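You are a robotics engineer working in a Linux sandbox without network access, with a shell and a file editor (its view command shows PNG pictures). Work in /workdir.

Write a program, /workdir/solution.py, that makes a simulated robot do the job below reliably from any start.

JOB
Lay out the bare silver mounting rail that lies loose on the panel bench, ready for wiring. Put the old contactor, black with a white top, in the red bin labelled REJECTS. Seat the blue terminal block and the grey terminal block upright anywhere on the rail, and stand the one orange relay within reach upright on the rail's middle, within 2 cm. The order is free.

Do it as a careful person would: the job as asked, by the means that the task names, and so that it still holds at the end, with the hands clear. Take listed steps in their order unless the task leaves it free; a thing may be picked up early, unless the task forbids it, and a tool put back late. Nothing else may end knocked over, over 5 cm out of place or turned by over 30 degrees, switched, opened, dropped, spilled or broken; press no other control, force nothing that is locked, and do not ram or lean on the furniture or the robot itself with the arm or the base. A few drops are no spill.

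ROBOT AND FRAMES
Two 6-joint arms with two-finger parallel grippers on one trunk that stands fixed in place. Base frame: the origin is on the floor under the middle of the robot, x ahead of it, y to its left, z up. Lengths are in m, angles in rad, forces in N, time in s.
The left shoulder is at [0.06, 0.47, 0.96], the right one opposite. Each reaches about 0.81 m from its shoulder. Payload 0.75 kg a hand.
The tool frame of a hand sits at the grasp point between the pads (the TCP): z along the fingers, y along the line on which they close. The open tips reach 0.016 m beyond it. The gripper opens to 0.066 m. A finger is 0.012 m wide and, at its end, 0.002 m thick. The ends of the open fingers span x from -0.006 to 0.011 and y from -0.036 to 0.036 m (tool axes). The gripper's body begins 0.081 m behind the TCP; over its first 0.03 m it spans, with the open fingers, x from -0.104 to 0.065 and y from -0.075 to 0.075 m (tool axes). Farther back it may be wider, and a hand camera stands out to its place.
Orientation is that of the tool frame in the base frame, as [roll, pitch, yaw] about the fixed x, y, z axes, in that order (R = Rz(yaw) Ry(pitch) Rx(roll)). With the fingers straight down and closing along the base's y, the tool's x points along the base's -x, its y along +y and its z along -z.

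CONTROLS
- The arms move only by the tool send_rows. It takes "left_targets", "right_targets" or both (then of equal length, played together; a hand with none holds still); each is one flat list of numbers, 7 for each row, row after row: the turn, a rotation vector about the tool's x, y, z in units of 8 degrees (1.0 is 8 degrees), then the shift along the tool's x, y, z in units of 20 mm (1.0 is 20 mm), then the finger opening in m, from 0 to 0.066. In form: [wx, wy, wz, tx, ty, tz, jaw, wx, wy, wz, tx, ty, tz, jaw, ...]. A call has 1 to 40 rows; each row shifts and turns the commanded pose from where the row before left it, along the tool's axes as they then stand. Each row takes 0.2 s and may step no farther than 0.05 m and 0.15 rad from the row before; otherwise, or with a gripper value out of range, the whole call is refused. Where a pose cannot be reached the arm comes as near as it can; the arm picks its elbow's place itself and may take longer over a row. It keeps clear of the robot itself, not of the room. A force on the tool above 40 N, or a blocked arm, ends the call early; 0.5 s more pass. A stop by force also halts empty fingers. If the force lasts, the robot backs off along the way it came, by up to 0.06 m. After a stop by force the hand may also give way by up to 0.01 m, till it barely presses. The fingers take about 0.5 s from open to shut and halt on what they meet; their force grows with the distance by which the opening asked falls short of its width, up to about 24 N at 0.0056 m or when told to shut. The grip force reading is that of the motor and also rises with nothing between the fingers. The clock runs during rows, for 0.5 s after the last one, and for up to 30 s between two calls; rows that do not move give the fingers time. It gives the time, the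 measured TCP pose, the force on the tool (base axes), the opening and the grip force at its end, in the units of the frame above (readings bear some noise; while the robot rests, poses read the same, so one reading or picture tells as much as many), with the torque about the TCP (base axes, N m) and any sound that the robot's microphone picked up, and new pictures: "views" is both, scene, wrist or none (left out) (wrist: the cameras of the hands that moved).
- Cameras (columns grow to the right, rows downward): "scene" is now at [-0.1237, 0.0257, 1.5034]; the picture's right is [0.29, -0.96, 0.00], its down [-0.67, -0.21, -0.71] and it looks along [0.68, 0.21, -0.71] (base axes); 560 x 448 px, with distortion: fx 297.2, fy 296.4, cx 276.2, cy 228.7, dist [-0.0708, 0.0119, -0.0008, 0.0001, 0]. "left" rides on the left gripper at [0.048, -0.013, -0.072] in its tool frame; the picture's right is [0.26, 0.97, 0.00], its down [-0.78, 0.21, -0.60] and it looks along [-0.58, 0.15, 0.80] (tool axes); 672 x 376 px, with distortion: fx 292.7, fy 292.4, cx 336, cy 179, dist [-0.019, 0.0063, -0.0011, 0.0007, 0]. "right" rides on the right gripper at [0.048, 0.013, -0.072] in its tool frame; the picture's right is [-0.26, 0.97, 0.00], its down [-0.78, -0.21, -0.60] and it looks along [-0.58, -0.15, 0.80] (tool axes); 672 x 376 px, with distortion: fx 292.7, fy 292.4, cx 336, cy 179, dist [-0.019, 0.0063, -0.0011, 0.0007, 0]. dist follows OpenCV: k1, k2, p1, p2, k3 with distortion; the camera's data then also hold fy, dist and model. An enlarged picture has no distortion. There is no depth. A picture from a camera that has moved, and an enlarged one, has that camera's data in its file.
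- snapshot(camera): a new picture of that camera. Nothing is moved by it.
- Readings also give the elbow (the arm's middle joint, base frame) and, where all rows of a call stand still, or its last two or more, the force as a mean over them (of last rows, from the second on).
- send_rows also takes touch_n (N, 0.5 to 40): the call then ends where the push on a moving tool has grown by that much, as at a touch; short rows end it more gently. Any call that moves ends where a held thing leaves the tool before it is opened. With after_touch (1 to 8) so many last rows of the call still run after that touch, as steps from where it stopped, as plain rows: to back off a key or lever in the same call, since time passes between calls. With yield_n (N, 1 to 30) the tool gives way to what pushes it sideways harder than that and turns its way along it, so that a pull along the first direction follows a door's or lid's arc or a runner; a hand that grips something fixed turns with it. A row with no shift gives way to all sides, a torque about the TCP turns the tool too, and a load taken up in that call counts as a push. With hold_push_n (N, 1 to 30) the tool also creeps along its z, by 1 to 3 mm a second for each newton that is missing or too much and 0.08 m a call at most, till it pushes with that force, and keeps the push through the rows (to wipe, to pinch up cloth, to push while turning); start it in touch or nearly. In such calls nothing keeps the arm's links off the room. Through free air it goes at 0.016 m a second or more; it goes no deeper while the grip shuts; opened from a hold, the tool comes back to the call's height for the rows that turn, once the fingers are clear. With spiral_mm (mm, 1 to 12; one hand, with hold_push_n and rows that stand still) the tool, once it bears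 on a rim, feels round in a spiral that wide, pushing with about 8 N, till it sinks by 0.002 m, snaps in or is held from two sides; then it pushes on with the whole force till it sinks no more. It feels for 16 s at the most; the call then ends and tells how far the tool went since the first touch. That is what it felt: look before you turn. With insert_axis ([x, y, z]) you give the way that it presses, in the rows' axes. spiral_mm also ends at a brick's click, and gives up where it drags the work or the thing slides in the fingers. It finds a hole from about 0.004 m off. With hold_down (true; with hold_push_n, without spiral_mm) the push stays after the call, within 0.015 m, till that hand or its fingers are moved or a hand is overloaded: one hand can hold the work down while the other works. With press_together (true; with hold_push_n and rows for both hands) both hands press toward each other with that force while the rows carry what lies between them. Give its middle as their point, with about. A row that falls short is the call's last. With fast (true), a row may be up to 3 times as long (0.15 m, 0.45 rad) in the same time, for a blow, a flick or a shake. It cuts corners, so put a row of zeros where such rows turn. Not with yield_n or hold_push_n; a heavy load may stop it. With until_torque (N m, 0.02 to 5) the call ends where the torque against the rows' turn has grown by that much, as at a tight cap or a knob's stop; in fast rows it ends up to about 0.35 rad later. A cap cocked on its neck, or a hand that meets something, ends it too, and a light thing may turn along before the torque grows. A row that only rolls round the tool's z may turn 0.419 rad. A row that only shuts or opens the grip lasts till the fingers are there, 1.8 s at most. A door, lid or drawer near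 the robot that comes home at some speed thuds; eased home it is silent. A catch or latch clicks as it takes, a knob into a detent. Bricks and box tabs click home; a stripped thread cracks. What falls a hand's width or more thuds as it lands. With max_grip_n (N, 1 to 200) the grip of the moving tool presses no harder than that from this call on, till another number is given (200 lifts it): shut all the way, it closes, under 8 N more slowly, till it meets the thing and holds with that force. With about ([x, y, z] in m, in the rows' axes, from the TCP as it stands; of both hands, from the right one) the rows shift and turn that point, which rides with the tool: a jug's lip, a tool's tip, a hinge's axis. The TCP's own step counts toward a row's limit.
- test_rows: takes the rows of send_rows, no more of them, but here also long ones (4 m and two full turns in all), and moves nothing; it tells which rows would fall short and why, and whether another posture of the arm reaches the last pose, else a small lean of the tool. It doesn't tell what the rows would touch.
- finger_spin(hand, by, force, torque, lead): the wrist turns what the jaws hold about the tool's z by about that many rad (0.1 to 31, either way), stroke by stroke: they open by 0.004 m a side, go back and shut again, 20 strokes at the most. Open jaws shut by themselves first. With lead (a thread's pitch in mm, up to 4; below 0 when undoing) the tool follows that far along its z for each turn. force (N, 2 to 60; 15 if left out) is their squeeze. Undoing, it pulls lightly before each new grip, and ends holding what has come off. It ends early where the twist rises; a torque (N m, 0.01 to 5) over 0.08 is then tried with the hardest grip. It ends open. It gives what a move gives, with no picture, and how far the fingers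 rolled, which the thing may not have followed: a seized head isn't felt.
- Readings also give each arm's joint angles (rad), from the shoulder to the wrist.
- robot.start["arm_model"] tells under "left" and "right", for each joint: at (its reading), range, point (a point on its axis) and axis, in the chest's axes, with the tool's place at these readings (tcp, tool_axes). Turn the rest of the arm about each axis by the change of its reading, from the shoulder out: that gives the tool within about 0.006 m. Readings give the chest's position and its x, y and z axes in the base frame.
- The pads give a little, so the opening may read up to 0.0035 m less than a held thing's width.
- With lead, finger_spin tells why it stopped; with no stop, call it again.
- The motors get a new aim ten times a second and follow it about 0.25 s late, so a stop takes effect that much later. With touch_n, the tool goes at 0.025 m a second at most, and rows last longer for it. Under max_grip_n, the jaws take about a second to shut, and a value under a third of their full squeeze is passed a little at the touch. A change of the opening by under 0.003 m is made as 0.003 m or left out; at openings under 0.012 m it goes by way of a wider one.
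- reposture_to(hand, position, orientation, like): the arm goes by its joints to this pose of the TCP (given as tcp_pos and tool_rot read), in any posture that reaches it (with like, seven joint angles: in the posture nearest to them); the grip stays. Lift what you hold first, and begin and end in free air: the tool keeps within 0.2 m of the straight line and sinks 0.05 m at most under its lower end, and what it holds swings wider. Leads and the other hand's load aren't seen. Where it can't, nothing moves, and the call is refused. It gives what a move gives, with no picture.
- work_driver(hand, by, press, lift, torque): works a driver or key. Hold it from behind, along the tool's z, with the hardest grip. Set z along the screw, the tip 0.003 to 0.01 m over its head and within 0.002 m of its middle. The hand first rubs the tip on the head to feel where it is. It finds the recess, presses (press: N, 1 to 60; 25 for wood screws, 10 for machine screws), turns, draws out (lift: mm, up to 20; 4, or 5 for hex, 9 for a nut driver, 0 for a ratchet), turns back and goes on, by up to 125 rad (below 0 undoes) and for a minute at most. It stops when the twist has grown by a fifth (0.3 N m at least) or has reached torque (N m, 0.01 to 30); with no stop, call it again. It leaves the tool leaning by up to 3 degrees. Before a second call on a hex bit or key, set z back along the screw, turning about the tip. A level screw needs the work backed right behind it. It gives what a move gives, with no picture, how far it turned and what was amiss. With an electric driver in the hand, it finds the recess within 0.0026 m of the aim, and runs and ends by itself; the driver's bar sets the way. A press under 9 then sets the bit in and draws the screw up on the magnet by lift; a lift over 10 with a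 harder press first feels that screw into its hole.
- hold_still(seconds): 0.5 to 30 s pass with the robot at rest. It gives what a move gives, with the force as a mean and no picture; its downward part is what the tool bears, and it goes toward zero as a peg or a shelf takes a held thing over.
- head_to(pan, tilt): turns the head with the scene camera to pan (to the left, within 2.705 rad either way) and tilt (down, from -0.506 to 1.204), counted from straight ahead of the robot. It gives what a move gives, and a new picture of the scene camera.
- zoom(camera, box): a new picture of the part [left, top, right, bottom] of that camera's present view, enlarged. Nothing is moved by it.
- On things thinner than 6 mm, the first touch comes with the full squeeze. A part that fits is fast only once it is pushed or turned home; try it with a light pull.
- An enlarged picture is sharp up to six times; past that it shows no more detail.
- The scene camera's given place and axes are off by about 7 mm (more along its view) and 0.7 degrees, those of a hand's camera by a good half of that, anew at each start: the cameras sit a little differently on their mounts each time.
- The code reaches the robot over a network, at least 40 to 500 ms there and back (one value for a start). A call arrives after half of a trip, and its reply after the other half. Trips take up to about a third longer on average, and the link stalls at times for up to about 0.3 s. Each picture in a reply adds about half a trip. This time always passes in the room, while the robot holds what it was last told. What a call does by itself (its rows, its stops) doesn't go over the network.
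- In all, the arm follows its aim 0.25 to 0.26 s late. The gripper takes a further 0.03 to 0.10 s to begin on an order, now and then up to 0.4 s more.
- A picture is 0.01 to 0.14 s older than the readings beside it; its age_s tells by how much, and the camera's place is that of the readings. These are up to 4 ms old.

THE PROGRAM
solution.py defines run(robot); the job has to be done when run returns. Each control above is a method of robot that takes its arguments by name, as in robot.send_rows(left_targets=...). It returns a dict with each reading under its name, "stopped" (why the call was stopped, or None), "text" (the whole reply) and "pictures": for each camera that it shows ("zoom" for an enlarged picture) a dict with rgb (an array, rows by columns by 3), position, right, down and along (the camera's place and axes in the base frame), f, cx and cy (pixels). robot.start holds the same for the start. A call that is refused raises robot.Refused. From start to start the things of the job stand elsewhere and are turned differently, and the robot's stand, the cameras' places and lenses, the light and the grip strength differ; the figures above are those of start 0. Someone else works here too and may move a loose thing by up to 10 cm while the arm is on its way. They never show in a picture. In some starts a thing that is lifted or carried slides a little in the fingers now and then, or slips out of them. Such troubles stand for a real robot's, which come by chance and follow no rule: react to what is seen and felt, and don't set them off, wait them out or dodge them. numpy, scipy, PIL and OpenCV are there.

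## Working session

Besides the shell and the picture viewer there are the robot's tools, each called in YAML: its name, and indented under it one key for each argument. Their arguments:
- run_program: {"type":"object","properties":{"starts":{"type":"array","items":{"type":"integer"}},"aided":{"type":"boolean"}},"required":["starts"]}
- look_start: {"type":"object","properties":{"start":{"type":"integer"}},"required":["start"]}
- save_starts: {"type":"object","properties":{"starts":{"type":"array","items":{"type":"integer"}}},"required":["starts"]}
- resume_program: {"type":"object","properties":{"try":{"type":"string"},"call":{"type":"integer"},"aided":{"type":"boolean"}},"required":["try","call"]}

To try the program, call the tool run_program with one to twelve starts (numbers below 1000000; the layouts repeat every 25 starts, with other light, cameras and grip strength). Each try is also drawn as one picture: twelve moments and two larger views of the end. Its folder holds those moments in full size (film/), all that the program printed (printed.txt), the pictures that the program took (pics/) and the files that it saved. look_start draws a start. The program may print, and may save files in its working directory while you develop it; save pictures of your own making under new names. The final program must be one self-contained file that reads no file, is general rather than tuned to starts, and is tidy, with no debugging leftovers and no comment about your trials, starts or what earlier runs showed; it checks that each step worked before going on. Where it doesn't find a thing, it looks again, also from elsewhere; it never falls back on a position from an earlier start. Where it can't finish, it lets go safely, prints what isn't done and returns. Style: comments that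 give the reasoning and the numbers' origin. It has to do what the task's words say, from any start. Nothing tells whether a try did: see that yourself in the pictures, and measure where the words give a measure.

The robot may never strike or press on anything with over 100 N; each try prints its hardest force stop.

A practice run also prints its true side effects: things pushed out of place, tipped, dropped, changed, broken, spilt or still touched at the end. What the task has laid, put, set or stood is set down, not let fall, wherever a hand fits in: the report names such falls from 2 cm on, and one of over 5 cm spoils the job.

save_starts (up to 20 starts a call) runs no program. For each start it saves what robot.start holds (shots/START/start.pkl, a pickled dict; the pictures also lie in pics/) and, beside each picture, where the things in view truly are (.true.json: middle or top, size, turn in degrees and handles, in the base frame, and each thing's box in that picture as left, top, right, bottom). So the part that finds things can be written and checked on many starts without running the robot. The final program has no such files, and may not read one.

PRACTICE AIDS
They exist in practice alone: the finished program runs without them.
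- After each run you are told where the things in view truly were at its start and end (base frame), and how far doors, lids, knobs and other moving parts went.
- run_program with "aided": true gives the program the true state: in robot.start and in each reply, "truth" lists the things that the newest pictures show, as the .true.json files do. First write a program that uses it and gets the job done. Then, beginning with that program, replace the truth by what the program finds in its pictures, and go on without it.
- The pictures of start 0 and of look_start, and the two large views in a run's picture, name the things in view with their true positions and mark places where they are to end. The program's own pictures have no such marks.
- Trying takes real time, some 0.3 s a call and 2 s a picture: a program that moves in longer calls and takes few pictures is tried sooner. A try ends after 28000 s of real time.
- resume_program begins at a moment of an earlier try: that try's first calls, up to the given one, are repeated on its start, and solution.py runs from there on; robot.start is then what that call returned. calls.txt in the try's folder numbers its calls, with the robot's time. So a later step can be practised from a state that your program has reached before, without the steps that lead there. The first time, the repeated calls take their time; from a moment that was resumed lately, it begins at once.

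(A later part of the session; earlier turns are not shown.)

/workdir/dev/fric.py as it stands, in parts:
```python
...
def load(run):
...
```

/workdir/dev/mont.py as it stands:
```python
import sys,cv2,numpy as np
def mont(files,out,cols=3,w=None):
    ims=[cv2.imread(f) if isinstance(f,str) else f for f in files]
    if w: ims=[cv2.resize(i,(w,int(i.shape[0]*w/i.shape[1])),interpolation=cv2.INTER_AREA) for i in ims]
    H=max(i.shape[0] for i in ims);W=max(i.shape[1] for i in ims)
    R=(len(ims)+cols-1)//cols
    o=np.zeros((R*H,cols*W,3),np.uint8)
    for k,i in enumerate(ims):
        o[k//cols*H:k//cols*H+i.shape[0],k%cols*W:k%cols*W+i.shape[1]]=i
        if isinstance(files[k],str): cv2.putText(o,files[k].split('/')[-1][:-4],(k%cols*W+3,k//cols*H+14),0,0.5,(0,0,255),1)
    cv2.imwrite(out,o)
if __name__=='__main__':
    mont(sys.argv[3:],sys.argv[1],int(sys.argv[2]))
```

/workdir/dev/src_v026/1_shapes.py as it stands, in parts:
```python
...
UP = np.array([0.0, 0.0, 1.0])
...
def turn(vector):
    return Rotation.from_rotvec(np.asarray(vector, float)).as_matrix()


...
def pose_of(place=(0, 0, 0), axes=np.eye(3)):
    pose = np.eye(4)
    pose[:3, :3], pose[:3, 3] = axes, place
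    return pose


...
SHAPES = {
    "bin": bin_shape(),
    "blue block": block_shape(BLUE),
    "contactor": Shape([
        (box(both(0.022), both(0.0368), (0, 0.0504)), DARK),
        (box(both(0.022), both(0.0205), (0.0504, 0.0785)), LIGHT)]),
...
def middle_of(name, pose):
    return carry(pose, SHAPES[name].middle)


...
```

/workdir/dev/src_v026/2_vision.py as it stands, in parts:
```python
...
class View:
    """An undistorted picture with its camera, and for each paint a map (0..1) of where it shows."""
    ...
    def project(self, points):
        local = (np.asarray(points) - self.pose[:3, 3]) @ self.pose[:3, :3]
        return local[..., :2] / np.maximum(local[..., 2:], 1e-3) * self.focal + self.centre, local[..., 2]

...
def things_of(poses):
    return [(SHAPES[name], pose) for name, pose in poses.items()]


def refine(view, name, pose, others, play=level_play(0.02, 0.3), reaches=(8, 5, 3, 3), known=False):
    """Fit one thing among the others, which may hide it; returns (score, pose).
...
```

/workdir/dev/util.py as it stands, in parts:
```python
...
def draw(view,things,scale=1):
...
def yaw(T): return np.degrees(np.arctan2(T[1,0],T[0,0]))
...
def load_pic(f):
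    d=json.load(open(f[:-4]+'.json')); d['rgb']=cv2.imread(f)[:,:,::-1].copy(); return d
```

```bash
cd /workdir/runs; python3 -c "
import cv2,numpy as np
f=['026_start205/v006_look.jpg','026_start205/v009_look.jpg','026_start222/v008_look.jpg','026_start218/v045_look.jpg','026_start224/v046_look.jpg','026_start265/'+sorted(x for x in __import__('os').listdir('026_start265') if x.endswith('look.jpg'))[-1]]
im=[cv2.imread(x) for x in f]
cv2.imwrite('../dev/a.png',np.vstack([np.hstack(im[i:i+2]) for i in (0,2,4)]))"; grep -n "survey" 026_start205/dev.txt | cut -c1-120; sed -n '/MOVE contactor right/,$p' 026_start265/dev.txt | cut -c1-190 | sed -n '12,70p'
```

```text
7:survey1 bin 0.63 604,268,0 y38 l0 | blue 0.95 392,136,0 y65 l0 | cont 0.92 365,-17,0 y120 l0 | rela 0.96 552,-142,0 y3
42:survey14 bin 0.67 604,268,0 y38 l0 | blue 0.95 392,136,0 y65 l0 | rela 0.96 552,-142,-0 y3 l0 | rail 0.98 496,-3,0 y4
75:survey25 bin 0.66 604,268,0 y38 l0 | blue 0.95 392,136,0 y65 l0 | rela 0.96 552,-142,0 y3 l0 | rail 0.98 496,-3,0 y41
101:survey36 bin 0.66 604,268,0 y38 l0 | blue 0.95 392,136,0 y66 l0 | rail 1.00 496,-3,0 y42 l0 | cont 0.96 619,274,3 y1
126:survey45 bin 0.66 604,268,0 y38 l0 | rail 0.87 496,-3,-0 y42 l0 | cont 0.93 618,274,3 y156 l0 DONE | grey 0.86 558,4
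 SET cost 58.2 None [424. 116.]
    go 289mm miss [ 1.5 -2.  -0.5] 0.7deg d519 legs 25 F6 t=604 lead [ -3 -17  10] sh [-68 -17] 
  look33 None far UNSEEN dp [-6.2 18.5  5.5] dr [1.3 0.7 0.9] rail1.00/26 fing0.93/61 held0.94/229 dgrip [-0.   0.2  0.2] [-0.   0.1 -0.1] low 83.9 lean 1.3
    go 70mm miss [ 0.7 -0.2 -1.7] 0.2deg d543 legs 10 F6 t=623 lead [ -2 -19   7] sh [-68 -19] 
  look34 None far UNSEEN dp [ 4.7  9.3 -3.6] dr [ 0.3 -0.2 -0. ] fing0.91/61 held0.93/229 dgrip [-0.1  0.1 -0.1] [-0.1 -0.1 -0. ] low 18.5 lean 0.4
    go 8mm miss [ 0.6 -1.1  0.6] 0.2deg d541 legs 1 F4 t=626 lead [  1 -16   0] sh [-68 -16] 
  look35 None  UNSEEN dp [-0.8 -0.  -2.1] dr [-0.3  0.4  0.2] blue0.00/23 fing0.91/61 held0.91/229 dgrip [ 0. -0. -0.] [ 0. -0.  0.] low 10.2 lean 0.5
    go 14mm miss [ 1.2 -0.5  0.7] 0.3deg d540 legs 1 F5 t=630 lead [  2 -16   2] sh [-68 -16] 
  look36 None  UNSEEN dp [-0.3 -0.1 -0.7] dr [-0.  -0.   0.1] blue0.00/21 fing0.91/61 held0.91/229 dgrip [-0.  -0.  -0.1] [ 0.  -0.1  0. ] low -3.1 lean 0.2
    go 3mm miss [-0.8 -0.  -0.7] 0.2deg d539 legs 1 F1 t=632 lead [  0 -16  -2] sh [-68 -16] 
  look37 None  UNSEEN dp [-0.2 -0.  -0.5] dr [-0.   0.   0.1] blue0.00/18 fing0.90/61 held0.94/229 dgrip [-0.1  0.   0. ] [-0.  -0.1 -0. ] low -7.5 lean 0.3
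    go 3mm miss [-0.8 -0.3  2.5] 0.4deg d538 legs 1 F6 t=635 lead [ -5 -11  -3] sh [-68 -16] 
  look38 None  UNSEEN dp [-0.1  0.1 -0.1] dr [-0.1 -0.1  0.2] blue0.00/18 fing0.91/61 held0.94/229 dgrip [0. 0. 0.] [-0.  0. -0.] low -8.0 lean 0.3
    go 6mm miss [-1.2  1.5  6.3] 0.7deg d538 legs 1 F16 t=638 lead [-3 -7  0] sh [-68 -16] 
  look39 None  UNSEEN dp [0. 0. 0.] dr [-0.  0. -0.] blue0.00/17 fing0.89/61 held0.93/229 dgrip [-0.2  0.  -0.5] [ 0.  -0.4 -0. ] low -7.5 lean 0.2
  fingers 66 -> 65.7
    go 48mm miss [-1.   2.2 -1.2] 0.3deg d518 legs 15 F22 t=664 lead [ -1 -54  13] sh [-54  -8] 
    go 940mm miss [-5.   5.2  1. ] 0.6deg d517 legs 19 F21 t=698 lead [  1  11 -27] sh [-54  11] 
survey40 bin 1.00 784,373,-0 y132 l0 | rail 0.75 441,8,-0 y154 l0 | blue 1.00 378,37,8 y64 l0 DONE | grey 0.93 505,-20,7 y65 l0 DONE | rela 0.85 441,8,7 y65 l0 DONE | cont 0.98 412,134,-0 y4
MOVE contactor left cost 29.9 w41 gc3 skew 0 tilt -53 reach 0.508 -> bin [758.5 371.9]
    go 719mm miss [-0.6 -0.4 -2.3] 0.7deg d544 legs 20 F8 t=744 lead [ 0 -6 14] sh [-57  -6] 
  look41 contactor far  dp [-2.4 -0.4 -4.9] dr [ 0.3 -0.7 -0.7] rail1.00/50 blue1.00/59 rela1.00/40 cont0.91/168 fing1.00/106
    go 46mm miss [0.4 0.4 0.3] 0.3deg d528 legs 3 F7 t=749 lead [ 4 -9 19] sh [-57  -9] 
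  look42 contactor   dp [-0.7  1.3 -0.4] dr [-0.2 -0.3  0.1] rail1.00/79 blue0.94/68 cont0.89/220 fing1.00/106
    go 14mm miss [-0.   0.4 -1.5] 0.3deg d524 legs 1 F11 t=752 lead [  3 -19  14] sh [-57  -9] 
  look43 contactor   dp [-0.3  0.6 -0.8] dr [0.2 0.  0. ] rail1.00/52 blue0.95/58 cont0.92/244 fing1.00/106
    go 29mm miss [-0.3  0.7 -2.3] 0.1deg d513 legs 1 F11 t=756 lead [  3 -19   6] sh [-57  -9] 
  look44 contactor   dp [-0.2  0.2  0.1] dr [0.5 0.4 0.1] rail1.00/15 blue1.00/30 cont0.87/276 fing0.99/98
  fingers 0 -> 41.7
    go 27mm miss [ 0.1 -1.   8.1] 1.7deg d521 legs 1 F12 t=762 lead [ -1 -59 -12] sh [-59 -17] 
 SET cost 27.3 bin [773.4 385.2]
    go 412mm miss [ 0.6 -2.   2.7] 0.3deg d547 legs 14 F8 t=791 lead [  1 -29  13] sh [-59 -19] 
  look45 bin far  dp [-13.    5.   12.3] dr [-3.1  1.6 -1.3] bin0.96/74 fing0.94/49 held0.90/239 dgrip [ 0.1  0.4 -0.1] [-0.2  0.  -0.3] low 115.6 lean 3.9
    go 115mm miss [-0.5 -0.4 -7.8] 0.6deg d584 legs 19 F12 t=822 lead [  2 -26   5] sh [-59 -26] 
  look46 bin   dp [-0.8 -0.9 -2.3] dr [ 0.1 -0.1  0. ] bin0.82/143 fing0.94/50 held0.78/237 dgrip [0.2 0.2 0.1] [-0.1  0.3 -0.1] low 16.7 lean 0.4
    go 17mm miss [ 0.6 -1.1  9.3] 0.8deg d582 legs 1 F10 t=827 lead [  3 -24  11] sh [-59 -26] 
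  look47 bin   dp [-0.2  0.  -0.4] dr [ 0.1 -0.   0.1] bin0.84/139 fing0.92/51 held0.77/238 dgrip [0.1 0.1 0.1] [-0.1  0.1 -0.1] low 8.9 lean 0.7
    go 12mm miss [ 2.1  0.6 12. ] 0.8deg d582 legs 1 F11 t=831 lead [  3 -27  26] sh [-59 -26] 
  look48 bin   dp [ 0.1 -0.1  0.2] dr [ 0. -0.  0.] bin0.84/140 fing0.93/51 held0.78/238 dgrip [-0.  0. -0.] [-0. -0. -0.] low 8.9 lean 1.4
  fingers 66 -> 65.7
    go 49mm miss [ -0.1  -0.4 -18.7] 1.6deg d562 legs 18 F26 t=865 lead [  3 -50  11] sh [-66 -18] 
    go 710mm miss [ 2.1 -2.8  2.5] 0.9deg d513 legs 24 F19 t=907 lead [  9 -13  -9] sh [-66 -13] 
survey49 bin 1.00 784,373,-0 y132 l0 | rail 0.80 442,8,-0 y154 l0 | blue 1.00 378,37,8 y64 l0 DONE | grey 0.93 505,-20,7 y65 l0 DONE | rela 0.85 441,8,7 y65 l0 DONE | cont 0.96 783,379,3 y-1
```

View /workdir/dev/a.png

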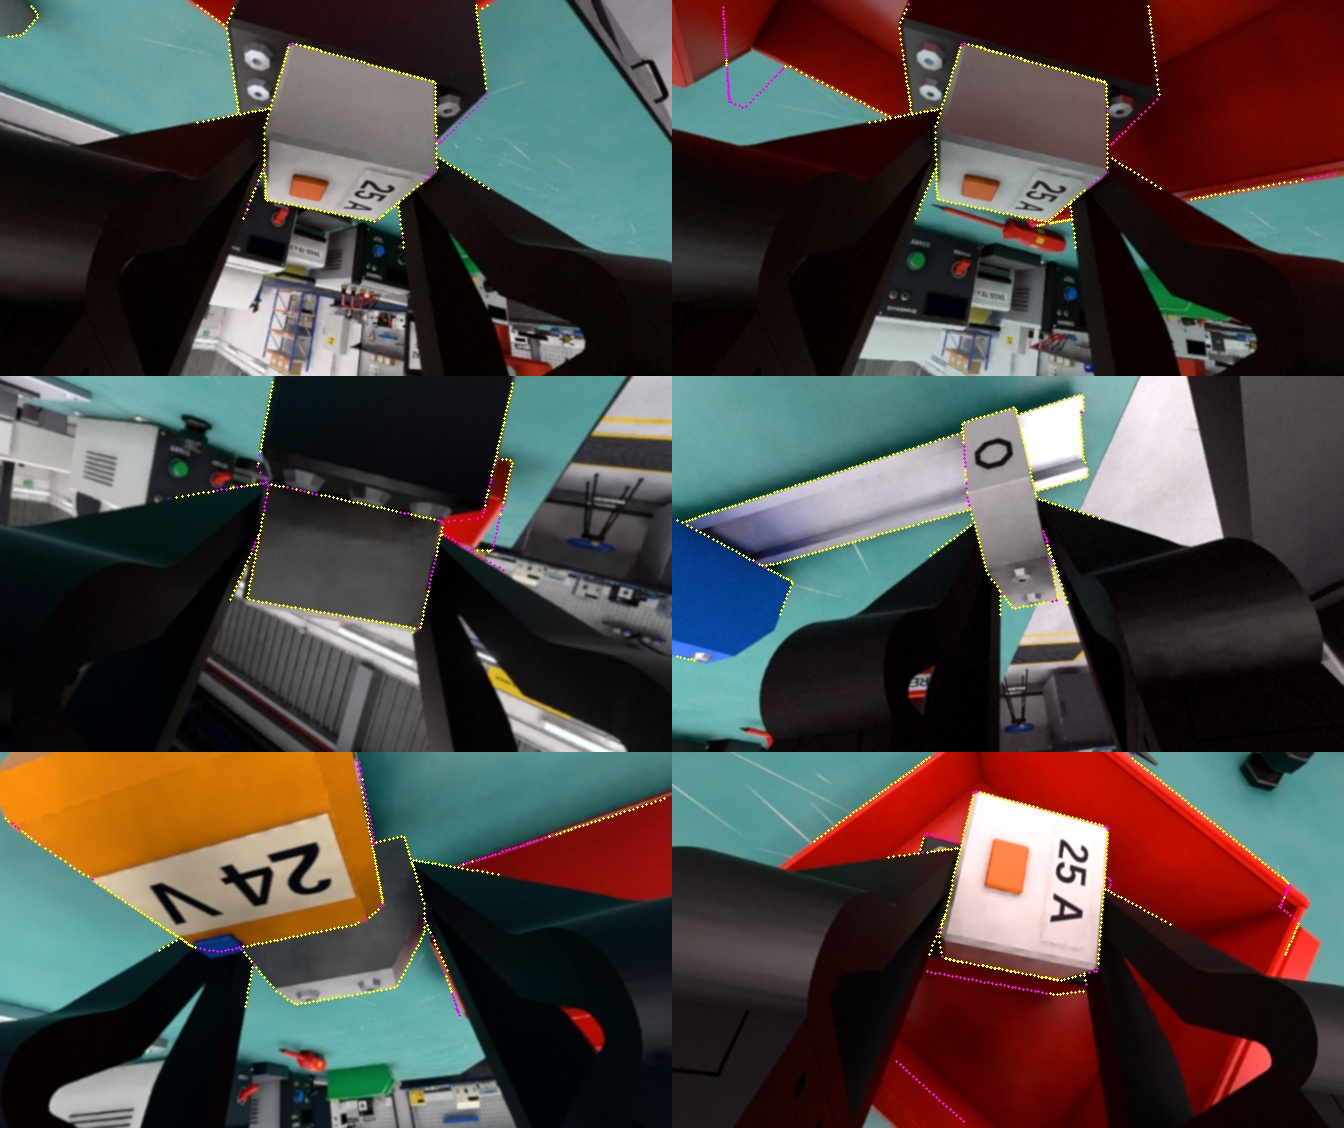

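```bash
cd /workdir; sed -n 1,214p src/2_vision.py
```

```text
# ---------------------------------------------------------------- pictures

BENCH_RGB = np.array([92.0, 155.0, 152.0])    # the bench mat in neutral light: the white balance


class View:
    """An undistorted picture with its camera, and for each paint a map (0..1) of where it shows."""

    def __init__(self, picture, close=False):
        self.close = close       # from a hand, whose own shade may dim the paints
        self.focal = np.array([picture["f"], picture.get("fy", picture["f"])], float)
        self.centre = np.array([picture["cx"], picture["cy"]], float)
        left, _, right = np.linalg.svd(
            np.column_stack([picture["right"], picture["down"], picture["along"]]))
        self.pose = pose_of(picture["position"], left @ right)
        rgb = np.asarray(picture["rgb"])
        if "dist" in picture:
            lens = np.array([[self.focal[0], 0, self.centre[0]],
                             [0, self.focal[1], self.centre[1]], [0, 0, 1]])
            rgb = cv2.undistort(rgb, lens, np.asarray(picture["dist"], float))
        self.size = np.array(rgb.shape[1::-1])
        rgb = cv2.GaussianBlur(rgb.astype(np.float32), (0, 0), 0.6)
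        green, blue = self.tints(rgb)
        mat = (green > 0.27) & (green < 1.0) & (np.abs(blue) < 0.25) & (rgb[..., 1] > 70)
        if mat.mean() > 0.02:
            rgb = (rgb * (BENCH_RGB / np.median(rgb[mat], axis=0))).astype(np.float32)
        self.rgb = rgb
        # After balancing, (green, blue) is about (0.5, 0) for the mat, (0, 0) for grey, (1.6, 0.9)
        # for blue, (-0.5, -1.3) for orange and (-2, -0.5) for red; the ramps lie in between.
        # In the bin, white turns pink (green -0.45) and black a dim red.
        green, blue = self.tints(rgb)
        bright = rgb.max(2)
        red = ramp(green, -0.7, -1.0) * (ramp(bright, 35, 55) if close else ramp(bright, 70, 90))
        self.paints = np.array([
            ramp(blue, 0.25, 0.45) * ramp(bright, 45, 70),
            ramp(blue, -0.3, -0.5) * ramp(green, 0.05, -0.15) * ramp(green, -1.15, -0.9)
            * ramp(bright, 60, 90),
            red,
            ramp(green, 0.36, 0.22) * ramp(green, -0.7, -0.5) * ramp(np.abs(blue), 0.32, 0.2)
            * (ramp(bright, 30, 45) if close else ramp(bright, 65, 90)),
            ramp(bright, 85, 60) * (1 - red),
            ramp(green, 0.24, 0.36) * ramp(np.abs(blue), 0.3, 0.18) * ramp(bright, 60, 85),
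        ], np.float32)

    @staticmethod
    def tints(rgb):
        """Log ratios green/red and blue/green, which shading leaves alone."""
        logs = np.log(rgb + 4)
        return logs[..., 1] - logs[..., 0], logs[..., 2] - logs[..., 1]

    def project(self, points):
        local = (np.asarray(points) - self.pose[:3, 3]) @ self.pose[:3, :3]
        return local[..., :2] / np.maximum(local[..., 2:], 1e-3) * self.focal + self.centre, local[..., 2]

    def rays(self, pixels):
        flat = (np.asarray(pixels, float) - self.centre) / self.focal
        return np.concatenate([flat, np.ones(flat.shape[:-1] + (1,))], -1) @ self.pose[:3, :3].T

    def at_height(self, pixels, z):
        """Where the pixels' rays come down to height z (far away, for rays that never do)."""
        rays = self.rays(pixels)
        return self.pose[:3, 3] + rays * ((z - self.pose[2, 3]) / np.minimum(rays[..., 2:], -1e-3))

    def shows(self, pixels, border=0):
        return ((pixels >= border) & (pixels <= self.size - 1 - border)).all(-1)

    def paint_at(self, paints, pixels):
        """The share of the given paints at the nearest pixels."""
        column, row = np.moveaxis(np.clip(np.rint(pixels), 0, self.size - 1).astype(int), -1, 0)
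        return self.paints[paints, row, column]

    def first_hits(self, pixels, things):
        """Depth, paint and index of the thing that each pixel would show (inf, -1, -1 for none)."""
        rays = self.rays(pixels)
        units = rays / norm(rays, axis=1)[:, None]
        depth = np.full(len(rays), np.inf)
        paint, owner = np.full((2, len(rays)), -1)
        for index, (shape, pose) in enumerate(things):
            to_middle = carry(pose, shape.middle) - self.pose[:3, 3]
            near = np.flatnonzero(to_middle @ to_middle - (units @ to_middle) ** 2 < shape.radius ** 2)
            if not len(near):
                continue
            eye = (self.pose[:3, 3] - pose[:3, 3]) @ pose[:3, :3]
            local = rays[near] @ pose[:3, :3]
            for planes, solid_paint in zip(shape.faces, shape.paints):
                rate = local @ planes[:, :3].T
                rate[np.abs(rate) < 1e-12] = 1e-12
                crossing = -(planes[:, :3] @ eye + planes[:, 3]) / rate
                enter = np.where(rate < 0, crossing, -np.inf).max(1)
                leave = np.where(rate > 0, crossing, np.inf).min(1)
                hit = (enter > 0) & (enter < leave) & (enter < depth[near])
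                depth[near[hit]], paint[near[hit]], owner[near[hit]] = enter[hit], solid_paint, index
        return depth, paint, owner


def sample(image, pixels):
    return cv2.remap(image, pixels.astype(np.float32), None, cv2.INTER_LINEAR,
                     borderMode=cv2.BORDER_REPLICATE)


# ---------------------------------------------------------------- laying shapes on pictures
# A "thing" below is a pair (shape, pose).

# Points of a shape where its paint ends, their pixels and outward normals, the paint, and whether
# what lies behind is another thing of the same paint.
Outline = namedtuple("Outline", "points pixels normals paints alike")


def outline(view, things, index, spacing=4):
    """The visible outline of one of the things, a point every few pixels; None if nothing shows."""
    shape, pose = things[index]
    ends, depth = view.project(carry(pose, shape.edges))
    counts = np.minimum(norm(ends[:, 0] - ends[:, 1], axis=1) / spacing, 120).astype(int)
    counts[depth.max(1) < 0.02] = 0
    edge = np.repeat(np.arange(len(counts)), counts)
    share = (np.arange(len(edge)) - (np.cumsum(counts) - counts)[edge] + 0.5) / counts[edge]
    along = shape.edges[edge, 1] - shape.edges[edge, 0]
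    points = shape.edges[edge, 0] + share[:, None] * along
    pixels, depth = view.project(carry(pose, points))
    keep = view.shows(pixels, 4) & (depth > 0.02)
    keep[keep] = view.first_hits(pixels[keep], things)[0] > depth[keep] - 0.0004
    if not keep.any():
        return None
    points, pixels, paints = points[keep], pixels[keep], shape.edge_paints[edge[keep]]
    tangents = view.project(carry(pose, points + 0.01 * along[keep]))[0] - pixels
    normals = tangents[:, ::-1] * (-1, 1) / norm(tangents, axis=1)[:, None]
    # Look close by and a little farther out on both sides: the thing's paint must fill just one.
    probes = pixels + np.array([0.3, 2.3, -0.3, -2.3])[:, None, None] * normals
    _, seen, owner = (v.reshape(4, -1) for v in view.first_hits(probes.reshape(-1, 2), things))
    own = (seen == paints) & (owner == index)
    keep = (own[0] == own[1]) & (own[2] == own[3]) & (own[0] != own[2])
    if not keep.any():
        return None
    normals[own[0]] *= -1
    alike = np.where(own[0], seen[3], seen[1]) == paints
    return Outline(points[keep], pixels[keep], normals[keep], paints[keep], alike[keep])


def find_edges(view, line, reach):
    """For each outline point, how far out (pixels, within reach) the edge lies, and if there is one."""
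    side = 6                                                  # half pixels averaged on either side
    steps = np.arange(-2 * reach - side, 2 * reach + side + 1) / 2
    inner = np.arange(side, len(steps) - side)
    probes = line.pixels[:, None] + steps[:, None] * line.normals[:, None]

    def drop(profile):
        total = np.cumsum(np.insert(profile, 0, 0, axis=1), axis=1)
        return (total[:, inner] - total[:, inner - side]
                - total[:, inner + side + 1] + total[:, inner + 1]) / side

    strength = np.zeros((len(probes), len(inner)))
    for paint in np.unique(line.paints):
        rows = line.paints == paint
        strength[rows] = drop(sample(view.paints[paint], probes[rows]))
    if reach <= 4:
        # Labels reach up to some edges; there it is enough that the mat begins.
        strength = np.maximum(strength, -0.8 * drop(sample(view.paints[TEAL], probes)))
    rows = line.alike | view.close
    if rows.any():
        # With like paint on both sides only a step in brightness tells, so trust it close by alone.
        contrast = np.abs(drop(np.log(sample(view.rgb, probes[rows]).mean(2) + 20)))
        strength[rows] = np.maximum(strength[rows] * ~line.alike[rows, None],
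                                    0.75 * contrast / (contrast + 0.06) * (np.abs(steps[inner]) <= 4))
    best = np.argmax(strength - 0.15 * np.abs(steps[inner]) / reach, axis=1)
    found = strength[np.arange(len(best)), best] > 0.5
    offsets = steps[inner][best]
    for _ in range(2):
        # To a fraction of a pixel: where the colour is half way between its two sides.
        across = offsets[:, None] + np.arange(-2.5, 2.6, 0.5)
        colours = sample(view.rgb, line.pixels[:, None] + across[..., None] * line.normals[:, None])
        colours = colours - colours[:, -2:].mean(1, keepdims=True)
        inside = colours[:, :2].mean(1, keepdims=True)
        share = np.clip((colours * inside).sum(2) / ((inside ** 2).sum(2) + 1), 0, 1)
        offsets = offsets + np.clip(share.sum(1) / 2 - 2.75, -1, 1)
    return offsets, found & view.shows(line.pixels + offsets[:, None] * line.normals, 3)


def agreement(view, things, index):
    """How well a thing's outline and filling match the picture (0..1), and on how many points."""
    line = outline(view, things, index)
    if line is None:
        return 0.0, 0
    offsets, found = find_edges(view, line, 3)
    good = found & (np.abs(offsets) < 1.5)
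    # Where the same paint goes on beyond the outline, a missing edge counts only half.
    mute = ~good & (view.paint_at(line.paints, line.pixels + 3 * line.normals) > 0.5) \
        & (view.paint_at(line.paints, line.pixels - 2 * line.normals) > 0.5)
    score = good.sum() / (len(good) - 0.5 * mute.sum())
    low, high = line.pixels.min(0), line.pixels.max(0)
    grid = np.stack(np.meshgrid(*np.linspace(low, high, 16).T), -1).reshape(-1, 2)
    _, paint, owner = view.first_hits(grid, things)
    if (owner == index).any():
        # Labels and screws cover up to half of a part.
        score *= ramp(view.paint_at(paint[owner == index], grid[owner == index]).mean(), 0.2, 0.5)
    return float(score), len(good)


def best_shift(view, line, radius, stride=2):
    """The shift within radius (pixels) that best lays an outline on its paint, and its score."""
    span = np.arange(-(radius // stride), radius // stride + 1) * stride
    shifts = np.stack(np.meshgrid(span, span), -1).reshape(-1, 2)
    every = slice(None, None, len(line.pixels) // 60 + 1)
    pixels, normals, paints = line.pixels[every, None], line.normals[every, None], line.paints[every, None]
    gap = 1.0 + stride
    inside, outside = pixels - gap * normals + shifts, pixels + gap * normals + shifts
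    scores = (np.maximum(view.paint_at(paints, inside) - view.paint_at(paints, outside), 0)
              * view.shows(outside)).mean(0)
    best = np.argmax(scores - 0.05 * norm(shifts, axis=1) / radius)
    return shifts[best], scores[best]


def fit(view, things, play, reaches=(10, 6, 3, 3), used=None, riding=(), pivot=None, shift=None):
    """Adjust poses till the outlines lie on the picture's edges; returns the things, adjusted.
```

```bash
cd /workdir/dev; for d in ../runs/026_* ../runs/017_*; do echo -n "$(basename $d) "; grep -o "bin [01]\.[0-9]* [-0-9,]* y[-0-9]*" $d/dev.txt | awk '{printf "%s/%s ", $2,$4}' | cut -c1-90; echo; done; cat > t21.py <<'E'
from util import *
ims=[]
for s in (205,222):
    d=f'../runs/026_start{s}/'
    poses,top,cl=pickle.load(open(d+'map001.pkl','rb'))
    f=sorted(glob.glob(d+'pics/*_zoom.png'))[0]
    v=View(load_pic(f)); others=things_of({k:p for k,p in poses.items() if k!='bin'})
    for q in range(4):
        p=poses['bin']@pose_of(axes=turn(q*np.pi/2*UP)); sc,p=refine(v,'bin',p,others,reaches=(14,8,5,3,3)); print(s,q,round(sc,2),p[:3,3]*1e3,yaw(p))
        if q in(0,2):
            im=draw(v,[(SHAPES['bin'],p)],3); c=(v.project(middle_of('bin',p))[0]*3).astype(int); ims.append(im[max(c[1]-200,0):,max(c[0]-250,0):][:400,:500])
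cv2.imwrite('a.png',np.vstack([np.hstack(ims[:2]),np.hstack(ims[2:])]))
E
OMP_NUM_THREADS=1 python3 t21.py
```

```text
026_start205 0.63/y38 0.67/y38 0.66/y38 0.66/y38 0.66/y38 

026_start211 0.89/y-35 0.93/y-35 0.93/y-35 0.93/y-35 0.94/y-35 0.93/y-35 

026_start212 0.96/y-107 0.97/y-107 0.97/y-107 0.97/y-107 0.97/y-107 0.97/y-107 

026_start213 1.00/y44 1.00/y44 1.00/y44 1.00/y44 1.00/y44 1.00/y44 1.00/y44 

026_start214 1.00/y60 1.00/y60 1.00/y60 1.00/y60 1.00/y60 1.00/y60 

026_start217 0.73/y-75 0.74/y-75 0.74/y-75 0.74/y-75 0.74/y-75 

026_start218 0.85/y-47 0.87/y-47 0.85/y-47 0.89/y-47 0.89/y-47 0.91/y-47 

026_start221 0.98/y38 0.95/y38 0.96/y38 0.96/y38 0.96/y38 0.96/y38 

026_start222 0.81/y108 0.80/y108 0.70/y108 0.71/y108 0.72/y-72 0.72/y-72 0.73/y-72 

026_start223 0.75/y47 0.77/y47 0.77/y47 0.77/y47 0.77/y47 

026_start224 0.98/y56 0.98/y56 0.98/y56 0.98/y56 0.98/y56 0.98/y56 

026_start265 1.00/y132 1.00/y132 1.00/y132 1.00/y132 1.00/y132 1.00/y132 

017_start200 0.99/y103 0.99/y103 0.99/y103 0.99/y103 1.00/y103 

017_start201 1.00/y67 1.00/y67 1.00/y67 1.00/y67 1.00/y67 1.00/y67 

017_start202 0.99/y134 0.99/y134 0.99/y134 0.99/y134 0.99/y134 0.99/y134 

017_start203 0.89/y-110 0.89/y-110 0.89/y-110 0.89/y-110 0.89/y-110 0.91/y-110 

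017_start204 0.72/y67 0.72/y67 0.72/y67 0.72/y67 0.72/y67 0.74/y67 

017_start206 1.00/y165 1.00/y165 1.00/y165 1.00/y165 1.00/y165 

017_start207 0.86/y-137 0.86/y-137 0.87/y-137 0.89/y-137 0.89/y-137 0.89/y-137 

017_start208 0.75/y10 0.78/y10 0.78/y10 0.79/y10 0.78/y10 

017_start209 0.96/y-40 0.98/y-40 1.00/y-40 1.00/y-40 1.00/y-40 

017_start210 0.79/y136 0.79/y136 0.79/y136 0.84/y137 0.84/y137 0.84/y137 0.84/y137 0.84/y137 0.84/y137 

017_start215 1.00/y133 1.00/y133 1.00/y133 1.00/y133 0.91/y132 0.94/y133 0.94/y132 0.94/y132 0.94/y133 

017_start220 1.00/y82 1.00/y82 0.99/y82 1.00/y82 1.00/y82 1.00/y82 1.00/y82 

205 0 0.6 [605.7 268.9 860. ] 37.63204979642556
205 1 0.59 [605.9 280.8 860. ] 128.6633917994443
205 2 0.58 [604.2 270.6 860. ] -142.4300892629963
205 3 0.55 [605.6 280.7 860. ] -51.474443443536906
222 0 0.81 [723.9 293.9 860. ] 108.22999329356716
222 1 0.62 [747.2 300.7 860. ] -165.94195386147672
222 2 0.69 [725.1 294.3 860. ] -72.00429063927004
222 3 0.52 [746.  303.9 860. ] 22.77406294026337
```

View /workdir/dev/a.png

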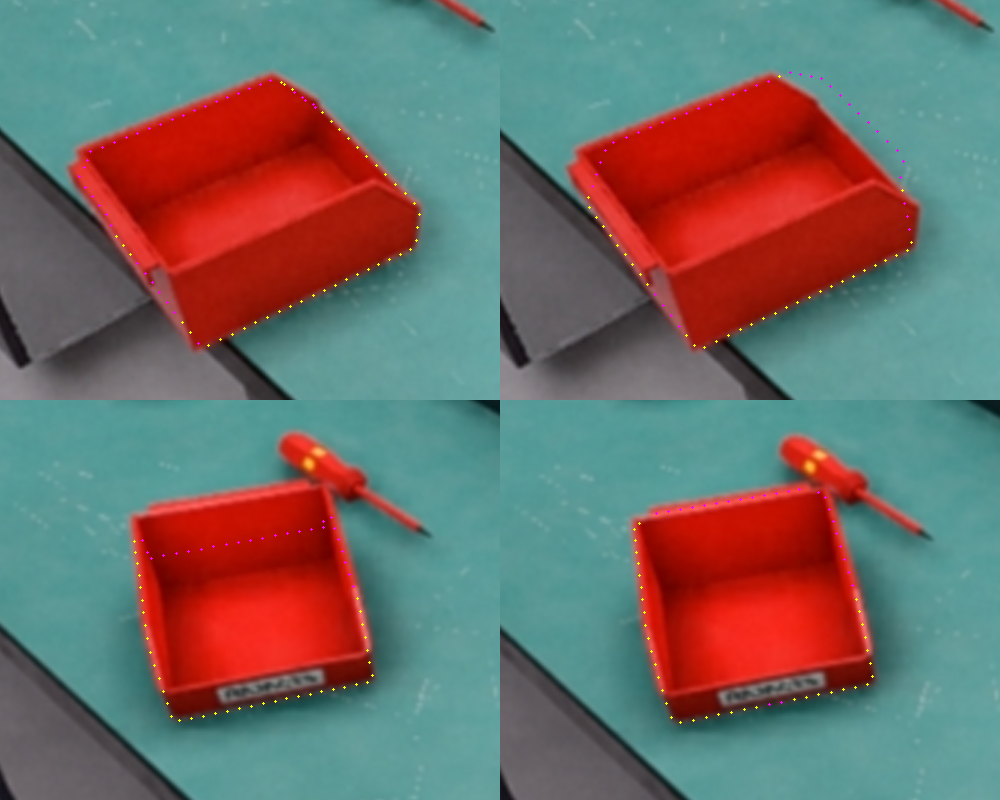

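```bash
cd /workdir; ls; wc -l src/*.py; cat dev/t21.py; cat src/1_shapes.py
```

```text
dev
pics
runs
shots
solution.py
src
start0
  226 src/1_shapes.py
  391 src/2_vision.py
  212 src/3_bench.py
  541 src/4_hand.py
  238 src/5_plan.py
  250 src/6_job.py
 1858 total
from util import *
ims=[]
for s in (205,222):
    d=f'../runs/026_start{s}/'
    poses,top,cl=pickle.load(open(d+'map001.pkl','rb'))
    f=sorted(glob.glob(d+'pics/*_zoom.png'))[0]
    v=View(load_pic(f)); others=things_of({k:p for k,p in poses.items() if k!='bin'})
    for q in range(4):
        p=poses['bin']@pose_of(axes=turn(q*np.pi/2*UP)); sc,p=refine(v,'bin',p,others,reaches=(14,8,5,3,3)); print(s,q,round(sc,2),p[:3,3]*1e3,yaw(p))
        if q in(0,2):
            im=draw(v,[(SHAPES['bin'],p)],3); c=(v.project(middle_of('bin',p))[0]*3).astype(int); ims.append(im[max(c[1]-200,0):,max(c[0]-250,0):][:400,:500])
cv2.imwrite('a.png',np.vstack([np.hstack(ims[:2]),np.hstack(ims[2:])]))
"""Lay out a mounting rail: contactor into the rejects bin, relay and two terminal blocks onto the rail.

How it works
- Every part is known by its shape and colours. Its pose is found by laying the shape's outline on
  the colour edges of a picture.
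- The scene camera gives a map of the bench. The arms' readings are millimetres and degrees off, so
  close to the work the hand camera finds the hand itself in that map, and the last steps of a grasp
  or a set-down go by what it sees.
- A planner picks hand, grasp and goal so that the arm reaches and the hand stays clear. What one
  grasp cannot do (too far, or fallen over) is done by way of a free spot on the bench.
- After each move the bench is surveyed anew, and the next move follows from what is seen.

Units are m and rad; poses are 4 x 4 matrices in the base frame.
"""
from collections import namedtuple
from copy import copy
from functools import lru_cache, wraps

import cv2
import numpy as np
from numpy.linalg import inv, norm
from scipy.spatial import ConvexHull
from scipy.spatial.transform import Rotation

# ---------------------------------------------------------------- geometry

UP = np.array([0.0, 0.0, 1.0])
FINGERS_DOWN = np.diag([-1.0, 1.0, -1.0])
DEG = np.pi / 180


def turn(vector):
    return Rotation.from_rotvec(np.asarray(vector, float)).as_matrix()


def turn_vector(matrix):
    return Rotation.from_matrix(matrix[..., :3, :3]).as_rotvec()


def pose_of(place=(0, 0, 0), axes=np.eye(3)):
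    pose = np.eye(4)
    pose[:3, :3], pose[:3, 3] = axes, place
    return pose


def shifted(pose, by):
    return pose_of(by) @ pose


def carry(pose, points):
    """Points given in the frame of a pose (or of a stack of poses), in the base frame."""
    pose = np.asarray(pose)
    if pose.ndim == 2:
        return np.asarray(points) @ pose[:3, :3].T + pose[:3, 3]
    return np.asarray(points) @ pose[:, :3, :3].transpose(0, 2, 1) + pose[:, None, :3, 3]


def angle_between(a, b):
    return norm(turn_vector(a[:3, :3].T @ b[:3, :3]))


def lean_of(pose):
    """Angle between a thing's own up and the vertical."""
    return np.arccos(np.clip(pose[..., 2, 2], -1, 1))


def levelled(pose, up=UP):
    """A thing's axes, turned the least that makes one of them parallel to up."""
    axes = pose[:3, :3]
    nearest = max([*axes.T, *-axes.T], key=lambda axis: axis @ up)
    return Rotation.align_vectors([up], [nearest])[0].as_matrix() @ axes


def wrap(angle):
    return (angle + np.pi) % (2 * np.pi) - np.pi


def ramp(value, zero, one):
    return np.clip((value - zero) / (one - zero), 0, 1)


def tool_axes(heading, tilt, roll=0.0):
    """Fingers down, then swung by tilt toward heading. With tilt > 0 the hand camera is underneath."""
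    return Rotation.from_euler("ZYX", [heading, -tilt, roll]).as_matrix() @ FINGERS_DOWN


# ---------------------------------------------------------------- shapes

BLUE, ORANGE, RED, LIGHT, DARK, TEAL = range(6)


class Shape:
    """A rigid thing made of convex solids of one paint each.

    Only the first `traced` solids give outline edges; the rest merely hide what is behind them.
    """

    def __init__(self, solids, traced=None):
        self.solids = [np.array(corners, float) for corners, _ in solids]
        self.paints = [paint for _, paint in solids]
        self.faces, ends, edge_paints = [], [], []
        for index, (corners, paint) in enumerate(zip(self.solids, self.paints)):
            planes = ConvexHull(corners).equations
            planes = planes[np.unique(np.round(planes, 5) + 0.0, axis=0, return_index=True)[1]]
            self.faces.append(planes)
            if traced is None or index < traced:
                # Two corners that share two faces are the ends of an edge.
                on = (np.abs(corners @ planes[:, :3].T + planes[:, 3]) < 1e-6).astype(int)
                pairs = np.argwhere(np.triu(on @ on.T >= 2, 1))
                ends.extend(corners[pairs])
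                edge_paints.extend([paint] * len(pairs))
        self.edges, self.edge_paints = np.array(ends), np.array(edge_paints)
        self.corners = np.concatenate(self.solids)
        self.middle = (self.corners.min(0) + self.corners.max(0)) / 2
        self.radius = norm(self.corners - self.middle, axis=1).max()
        # Points along the edges, for clearance tests.
        self.frame = np.unique(np.round(np.concatenate(
            [np.linspace(a, b, int(norm(b - a) / 0.015) + 2) for a, b in self.edges]), 3), axis=0)


def both(value):
    return -value, value


def box(xs, ys, zs):
    return [(x, y, z) for x in xs for y in ys for z in zs]


def bevelled(x, y, bevel, z):
    """The corners of a level rectangle with its four corners cut off."""
    return [(a * (x - cut), b * (y - bevel + cut), z)
            for a in (1, -1) for b in (1, -1) for cut in (0, bevel)]


def block_shape(paint):
    return Shape([(box(both(0.028), both(0.008), (0, 0.0276))
                   + box(both(0.016), both(0.008), (0.0437,)), paint)])


def rail_shape():
    """A 35 x 7.5 mm top-hat rail that lies on its web, so things stand on its two flanges."""
    def strips(ys, zs, paint):
        return [(box(both(0.0997), side * np.array(ys), zs), paint) for side in (1, -1)]

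    # From outside its shiny walls mirror the mat, so they count as mat and give no outline.
    return Shape([(box(both(0.0997), both(0.0122), (0, 0.001)), LIGHT)]
                 + strips((0.0118, 0.0124), (0.001, 0.0062), LIGHT) + strips((0.0118, 0.0175), (0.0062, 0.0072), LIGHT)
                 + strips((0.0124, 0.0132), (0, 0.0062), TEAL), traced=5)


def bin_shape():
    """Two side walls, back, floor, the low front lip (toward -y) and the hook at the back."""
    profile = [(0.0803, 0), (0.0803, 0.069), (-0.0616, 0.069), (-0.0879, 0.031), (-0.0803, 0)]
    solids = [[(side * x, y, z) for x in (0.0685, 0.0725) for y, z in profile] for side in (1, -1)]
    solids += [box(both(0.0725), (0.0755, 0.0803), (0, 0.069)),
               box(both(0.0725), both(0.0803), (0, 0.003)),
               [(x, y + wall, z) for x in both(0.0725) for y, z in profile[3:] for wall in (0, 0.004)],
               box(both(0.0596), (0.0803, 0.0905), (0.058, 0.0685))]
    return Shape([(corners, RED) for corners in solids])


@lru_cache(maxsize=None)
def finger_shape(opening):
    """Both fingers in the tool frame: their last 31 mm exactly, the rest as a generous hull."""
    tip = ((-0.0009, 0.0091), (0.0, 0.001), (0.0161,))
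    waist = ((-0.012, 0.0152), (0.0031, 0.0152), (-0.015,))
    root = ((-0.024, 0.030), (0.004, 0.036), (-0.048, -0.064))
    return Shape([([(x, side * (opening / 2 + y), z) for x, y, z in box(*a) + box(*b)], DARK)
                  for a, b in ((tip, waist), (waist, root)) for side in (1, -1)], traced=2)


# The parts' dimensions, measured from enlarged pictures. Each origin is the middle of the foot.
SHAPES = {
    "bin": bin_shape(),
    "blue block": block_shape(BLUE),
    "contactor": Shape([
        (box(both(0.022), both(0.0368), (0, 0.0504)), DARK),
        (box(both(0.022), both(0.0205), (0.0504, 0.0785)), LIGHT)]),
    "relay": Shape([
        (bevelled(0.0175, 0.0175, 0.0005, 0) + bevelled(0.0175, 0.0175, 0.0005, 0.0106), DARK),
        (bevelled(0.0175, 0.0175, 0.003, 0.0106) + bevelled(0.0175, 0.0175, 0.003, 0.052)
         + bevelled(0.0151, 0.0151, 0.003, 0.0542), ORANGE)]),
    "rail": rail_shape(),
    "grey block": block_shape(LIGHT),
}
BASES = {"contactor": "bin", "relay": "rail", "grey block": "rail", "blue block": "rail"}    # where each goes
BENCH_Z = 0.86        # height of the panel bench's top
RAIL_TOP = 0.0075     # the flanges, above the bench
BIN_FLOOR = 0.003     # the bin's floor, above the bench

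# The ways a thing can rest: the turn from upright, and after which turn about the vertical it
# looks the same again. Upright comes first.
Rest = namedtuple("Rest", "axes period")
UPRIGHT, ON_Y, ON_X, UPENDED = (turn(v) for v in
                                ((0, 0, 0), (np.pi / 2, 0, 0), (0, np.pi / 2, 0), (np.pi, 0, 0)))
SLANTED = turn((120 * DEG, 0, 0))        # the contactor, tipped on till its narrower top bears too
OBLONG_RESTS = [Rest(UPRIGHT, np.pi), Rest(ON_Y, 2 * np.pi), Rest(ON_X, 2 * np.pi), Rest(UPENDED, np.pi)]
RESTS = {
    "bin": [Rest(UPRIGHT, 2 * np.pi)],
    "rail": [Rest(UPRIGHT, np.pi)],
    "relay": [Rest(UPRIGHT, np.pi / 2), Rest(ON_Y, 2 * np.pi), Rest(UPENDED, np.pi / 2)],
    "contactor": OBLONG_RESTS + [Rest(SLANTED, 2 * np.pi)],
    "blue block": OBLONG_RESTS, "grey block": OBLONG_RESTS,
}


def resting(name, axes, x, y, level=BENCH_Z):
    """The pose of a thing with these axes, its middle over (x, y) and its lowest point at level."""
    shape = SHAPES[name]
    middle = axes @ shape.middle
    return pose_of((x - middle[0], y - middle[1], level - (shape.corners @ axes[2]).min()), axes)


def middle_of(name, pose):
    return carry(pose, SHAPES[name].middle)


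def lowest_of(name, pose):
    return carry(pose, SHAPES[name].corners)[:, 2].min()


def apart(name, pose, other):
    """How far a thing's corners lie from those at another pose; turns that look alike count for nothing."""
    corners = SHAPES[name].corners
    return norm(carry(pose, corners)[:, None] - carry(other, corners), axis=2).min(1).max()
```

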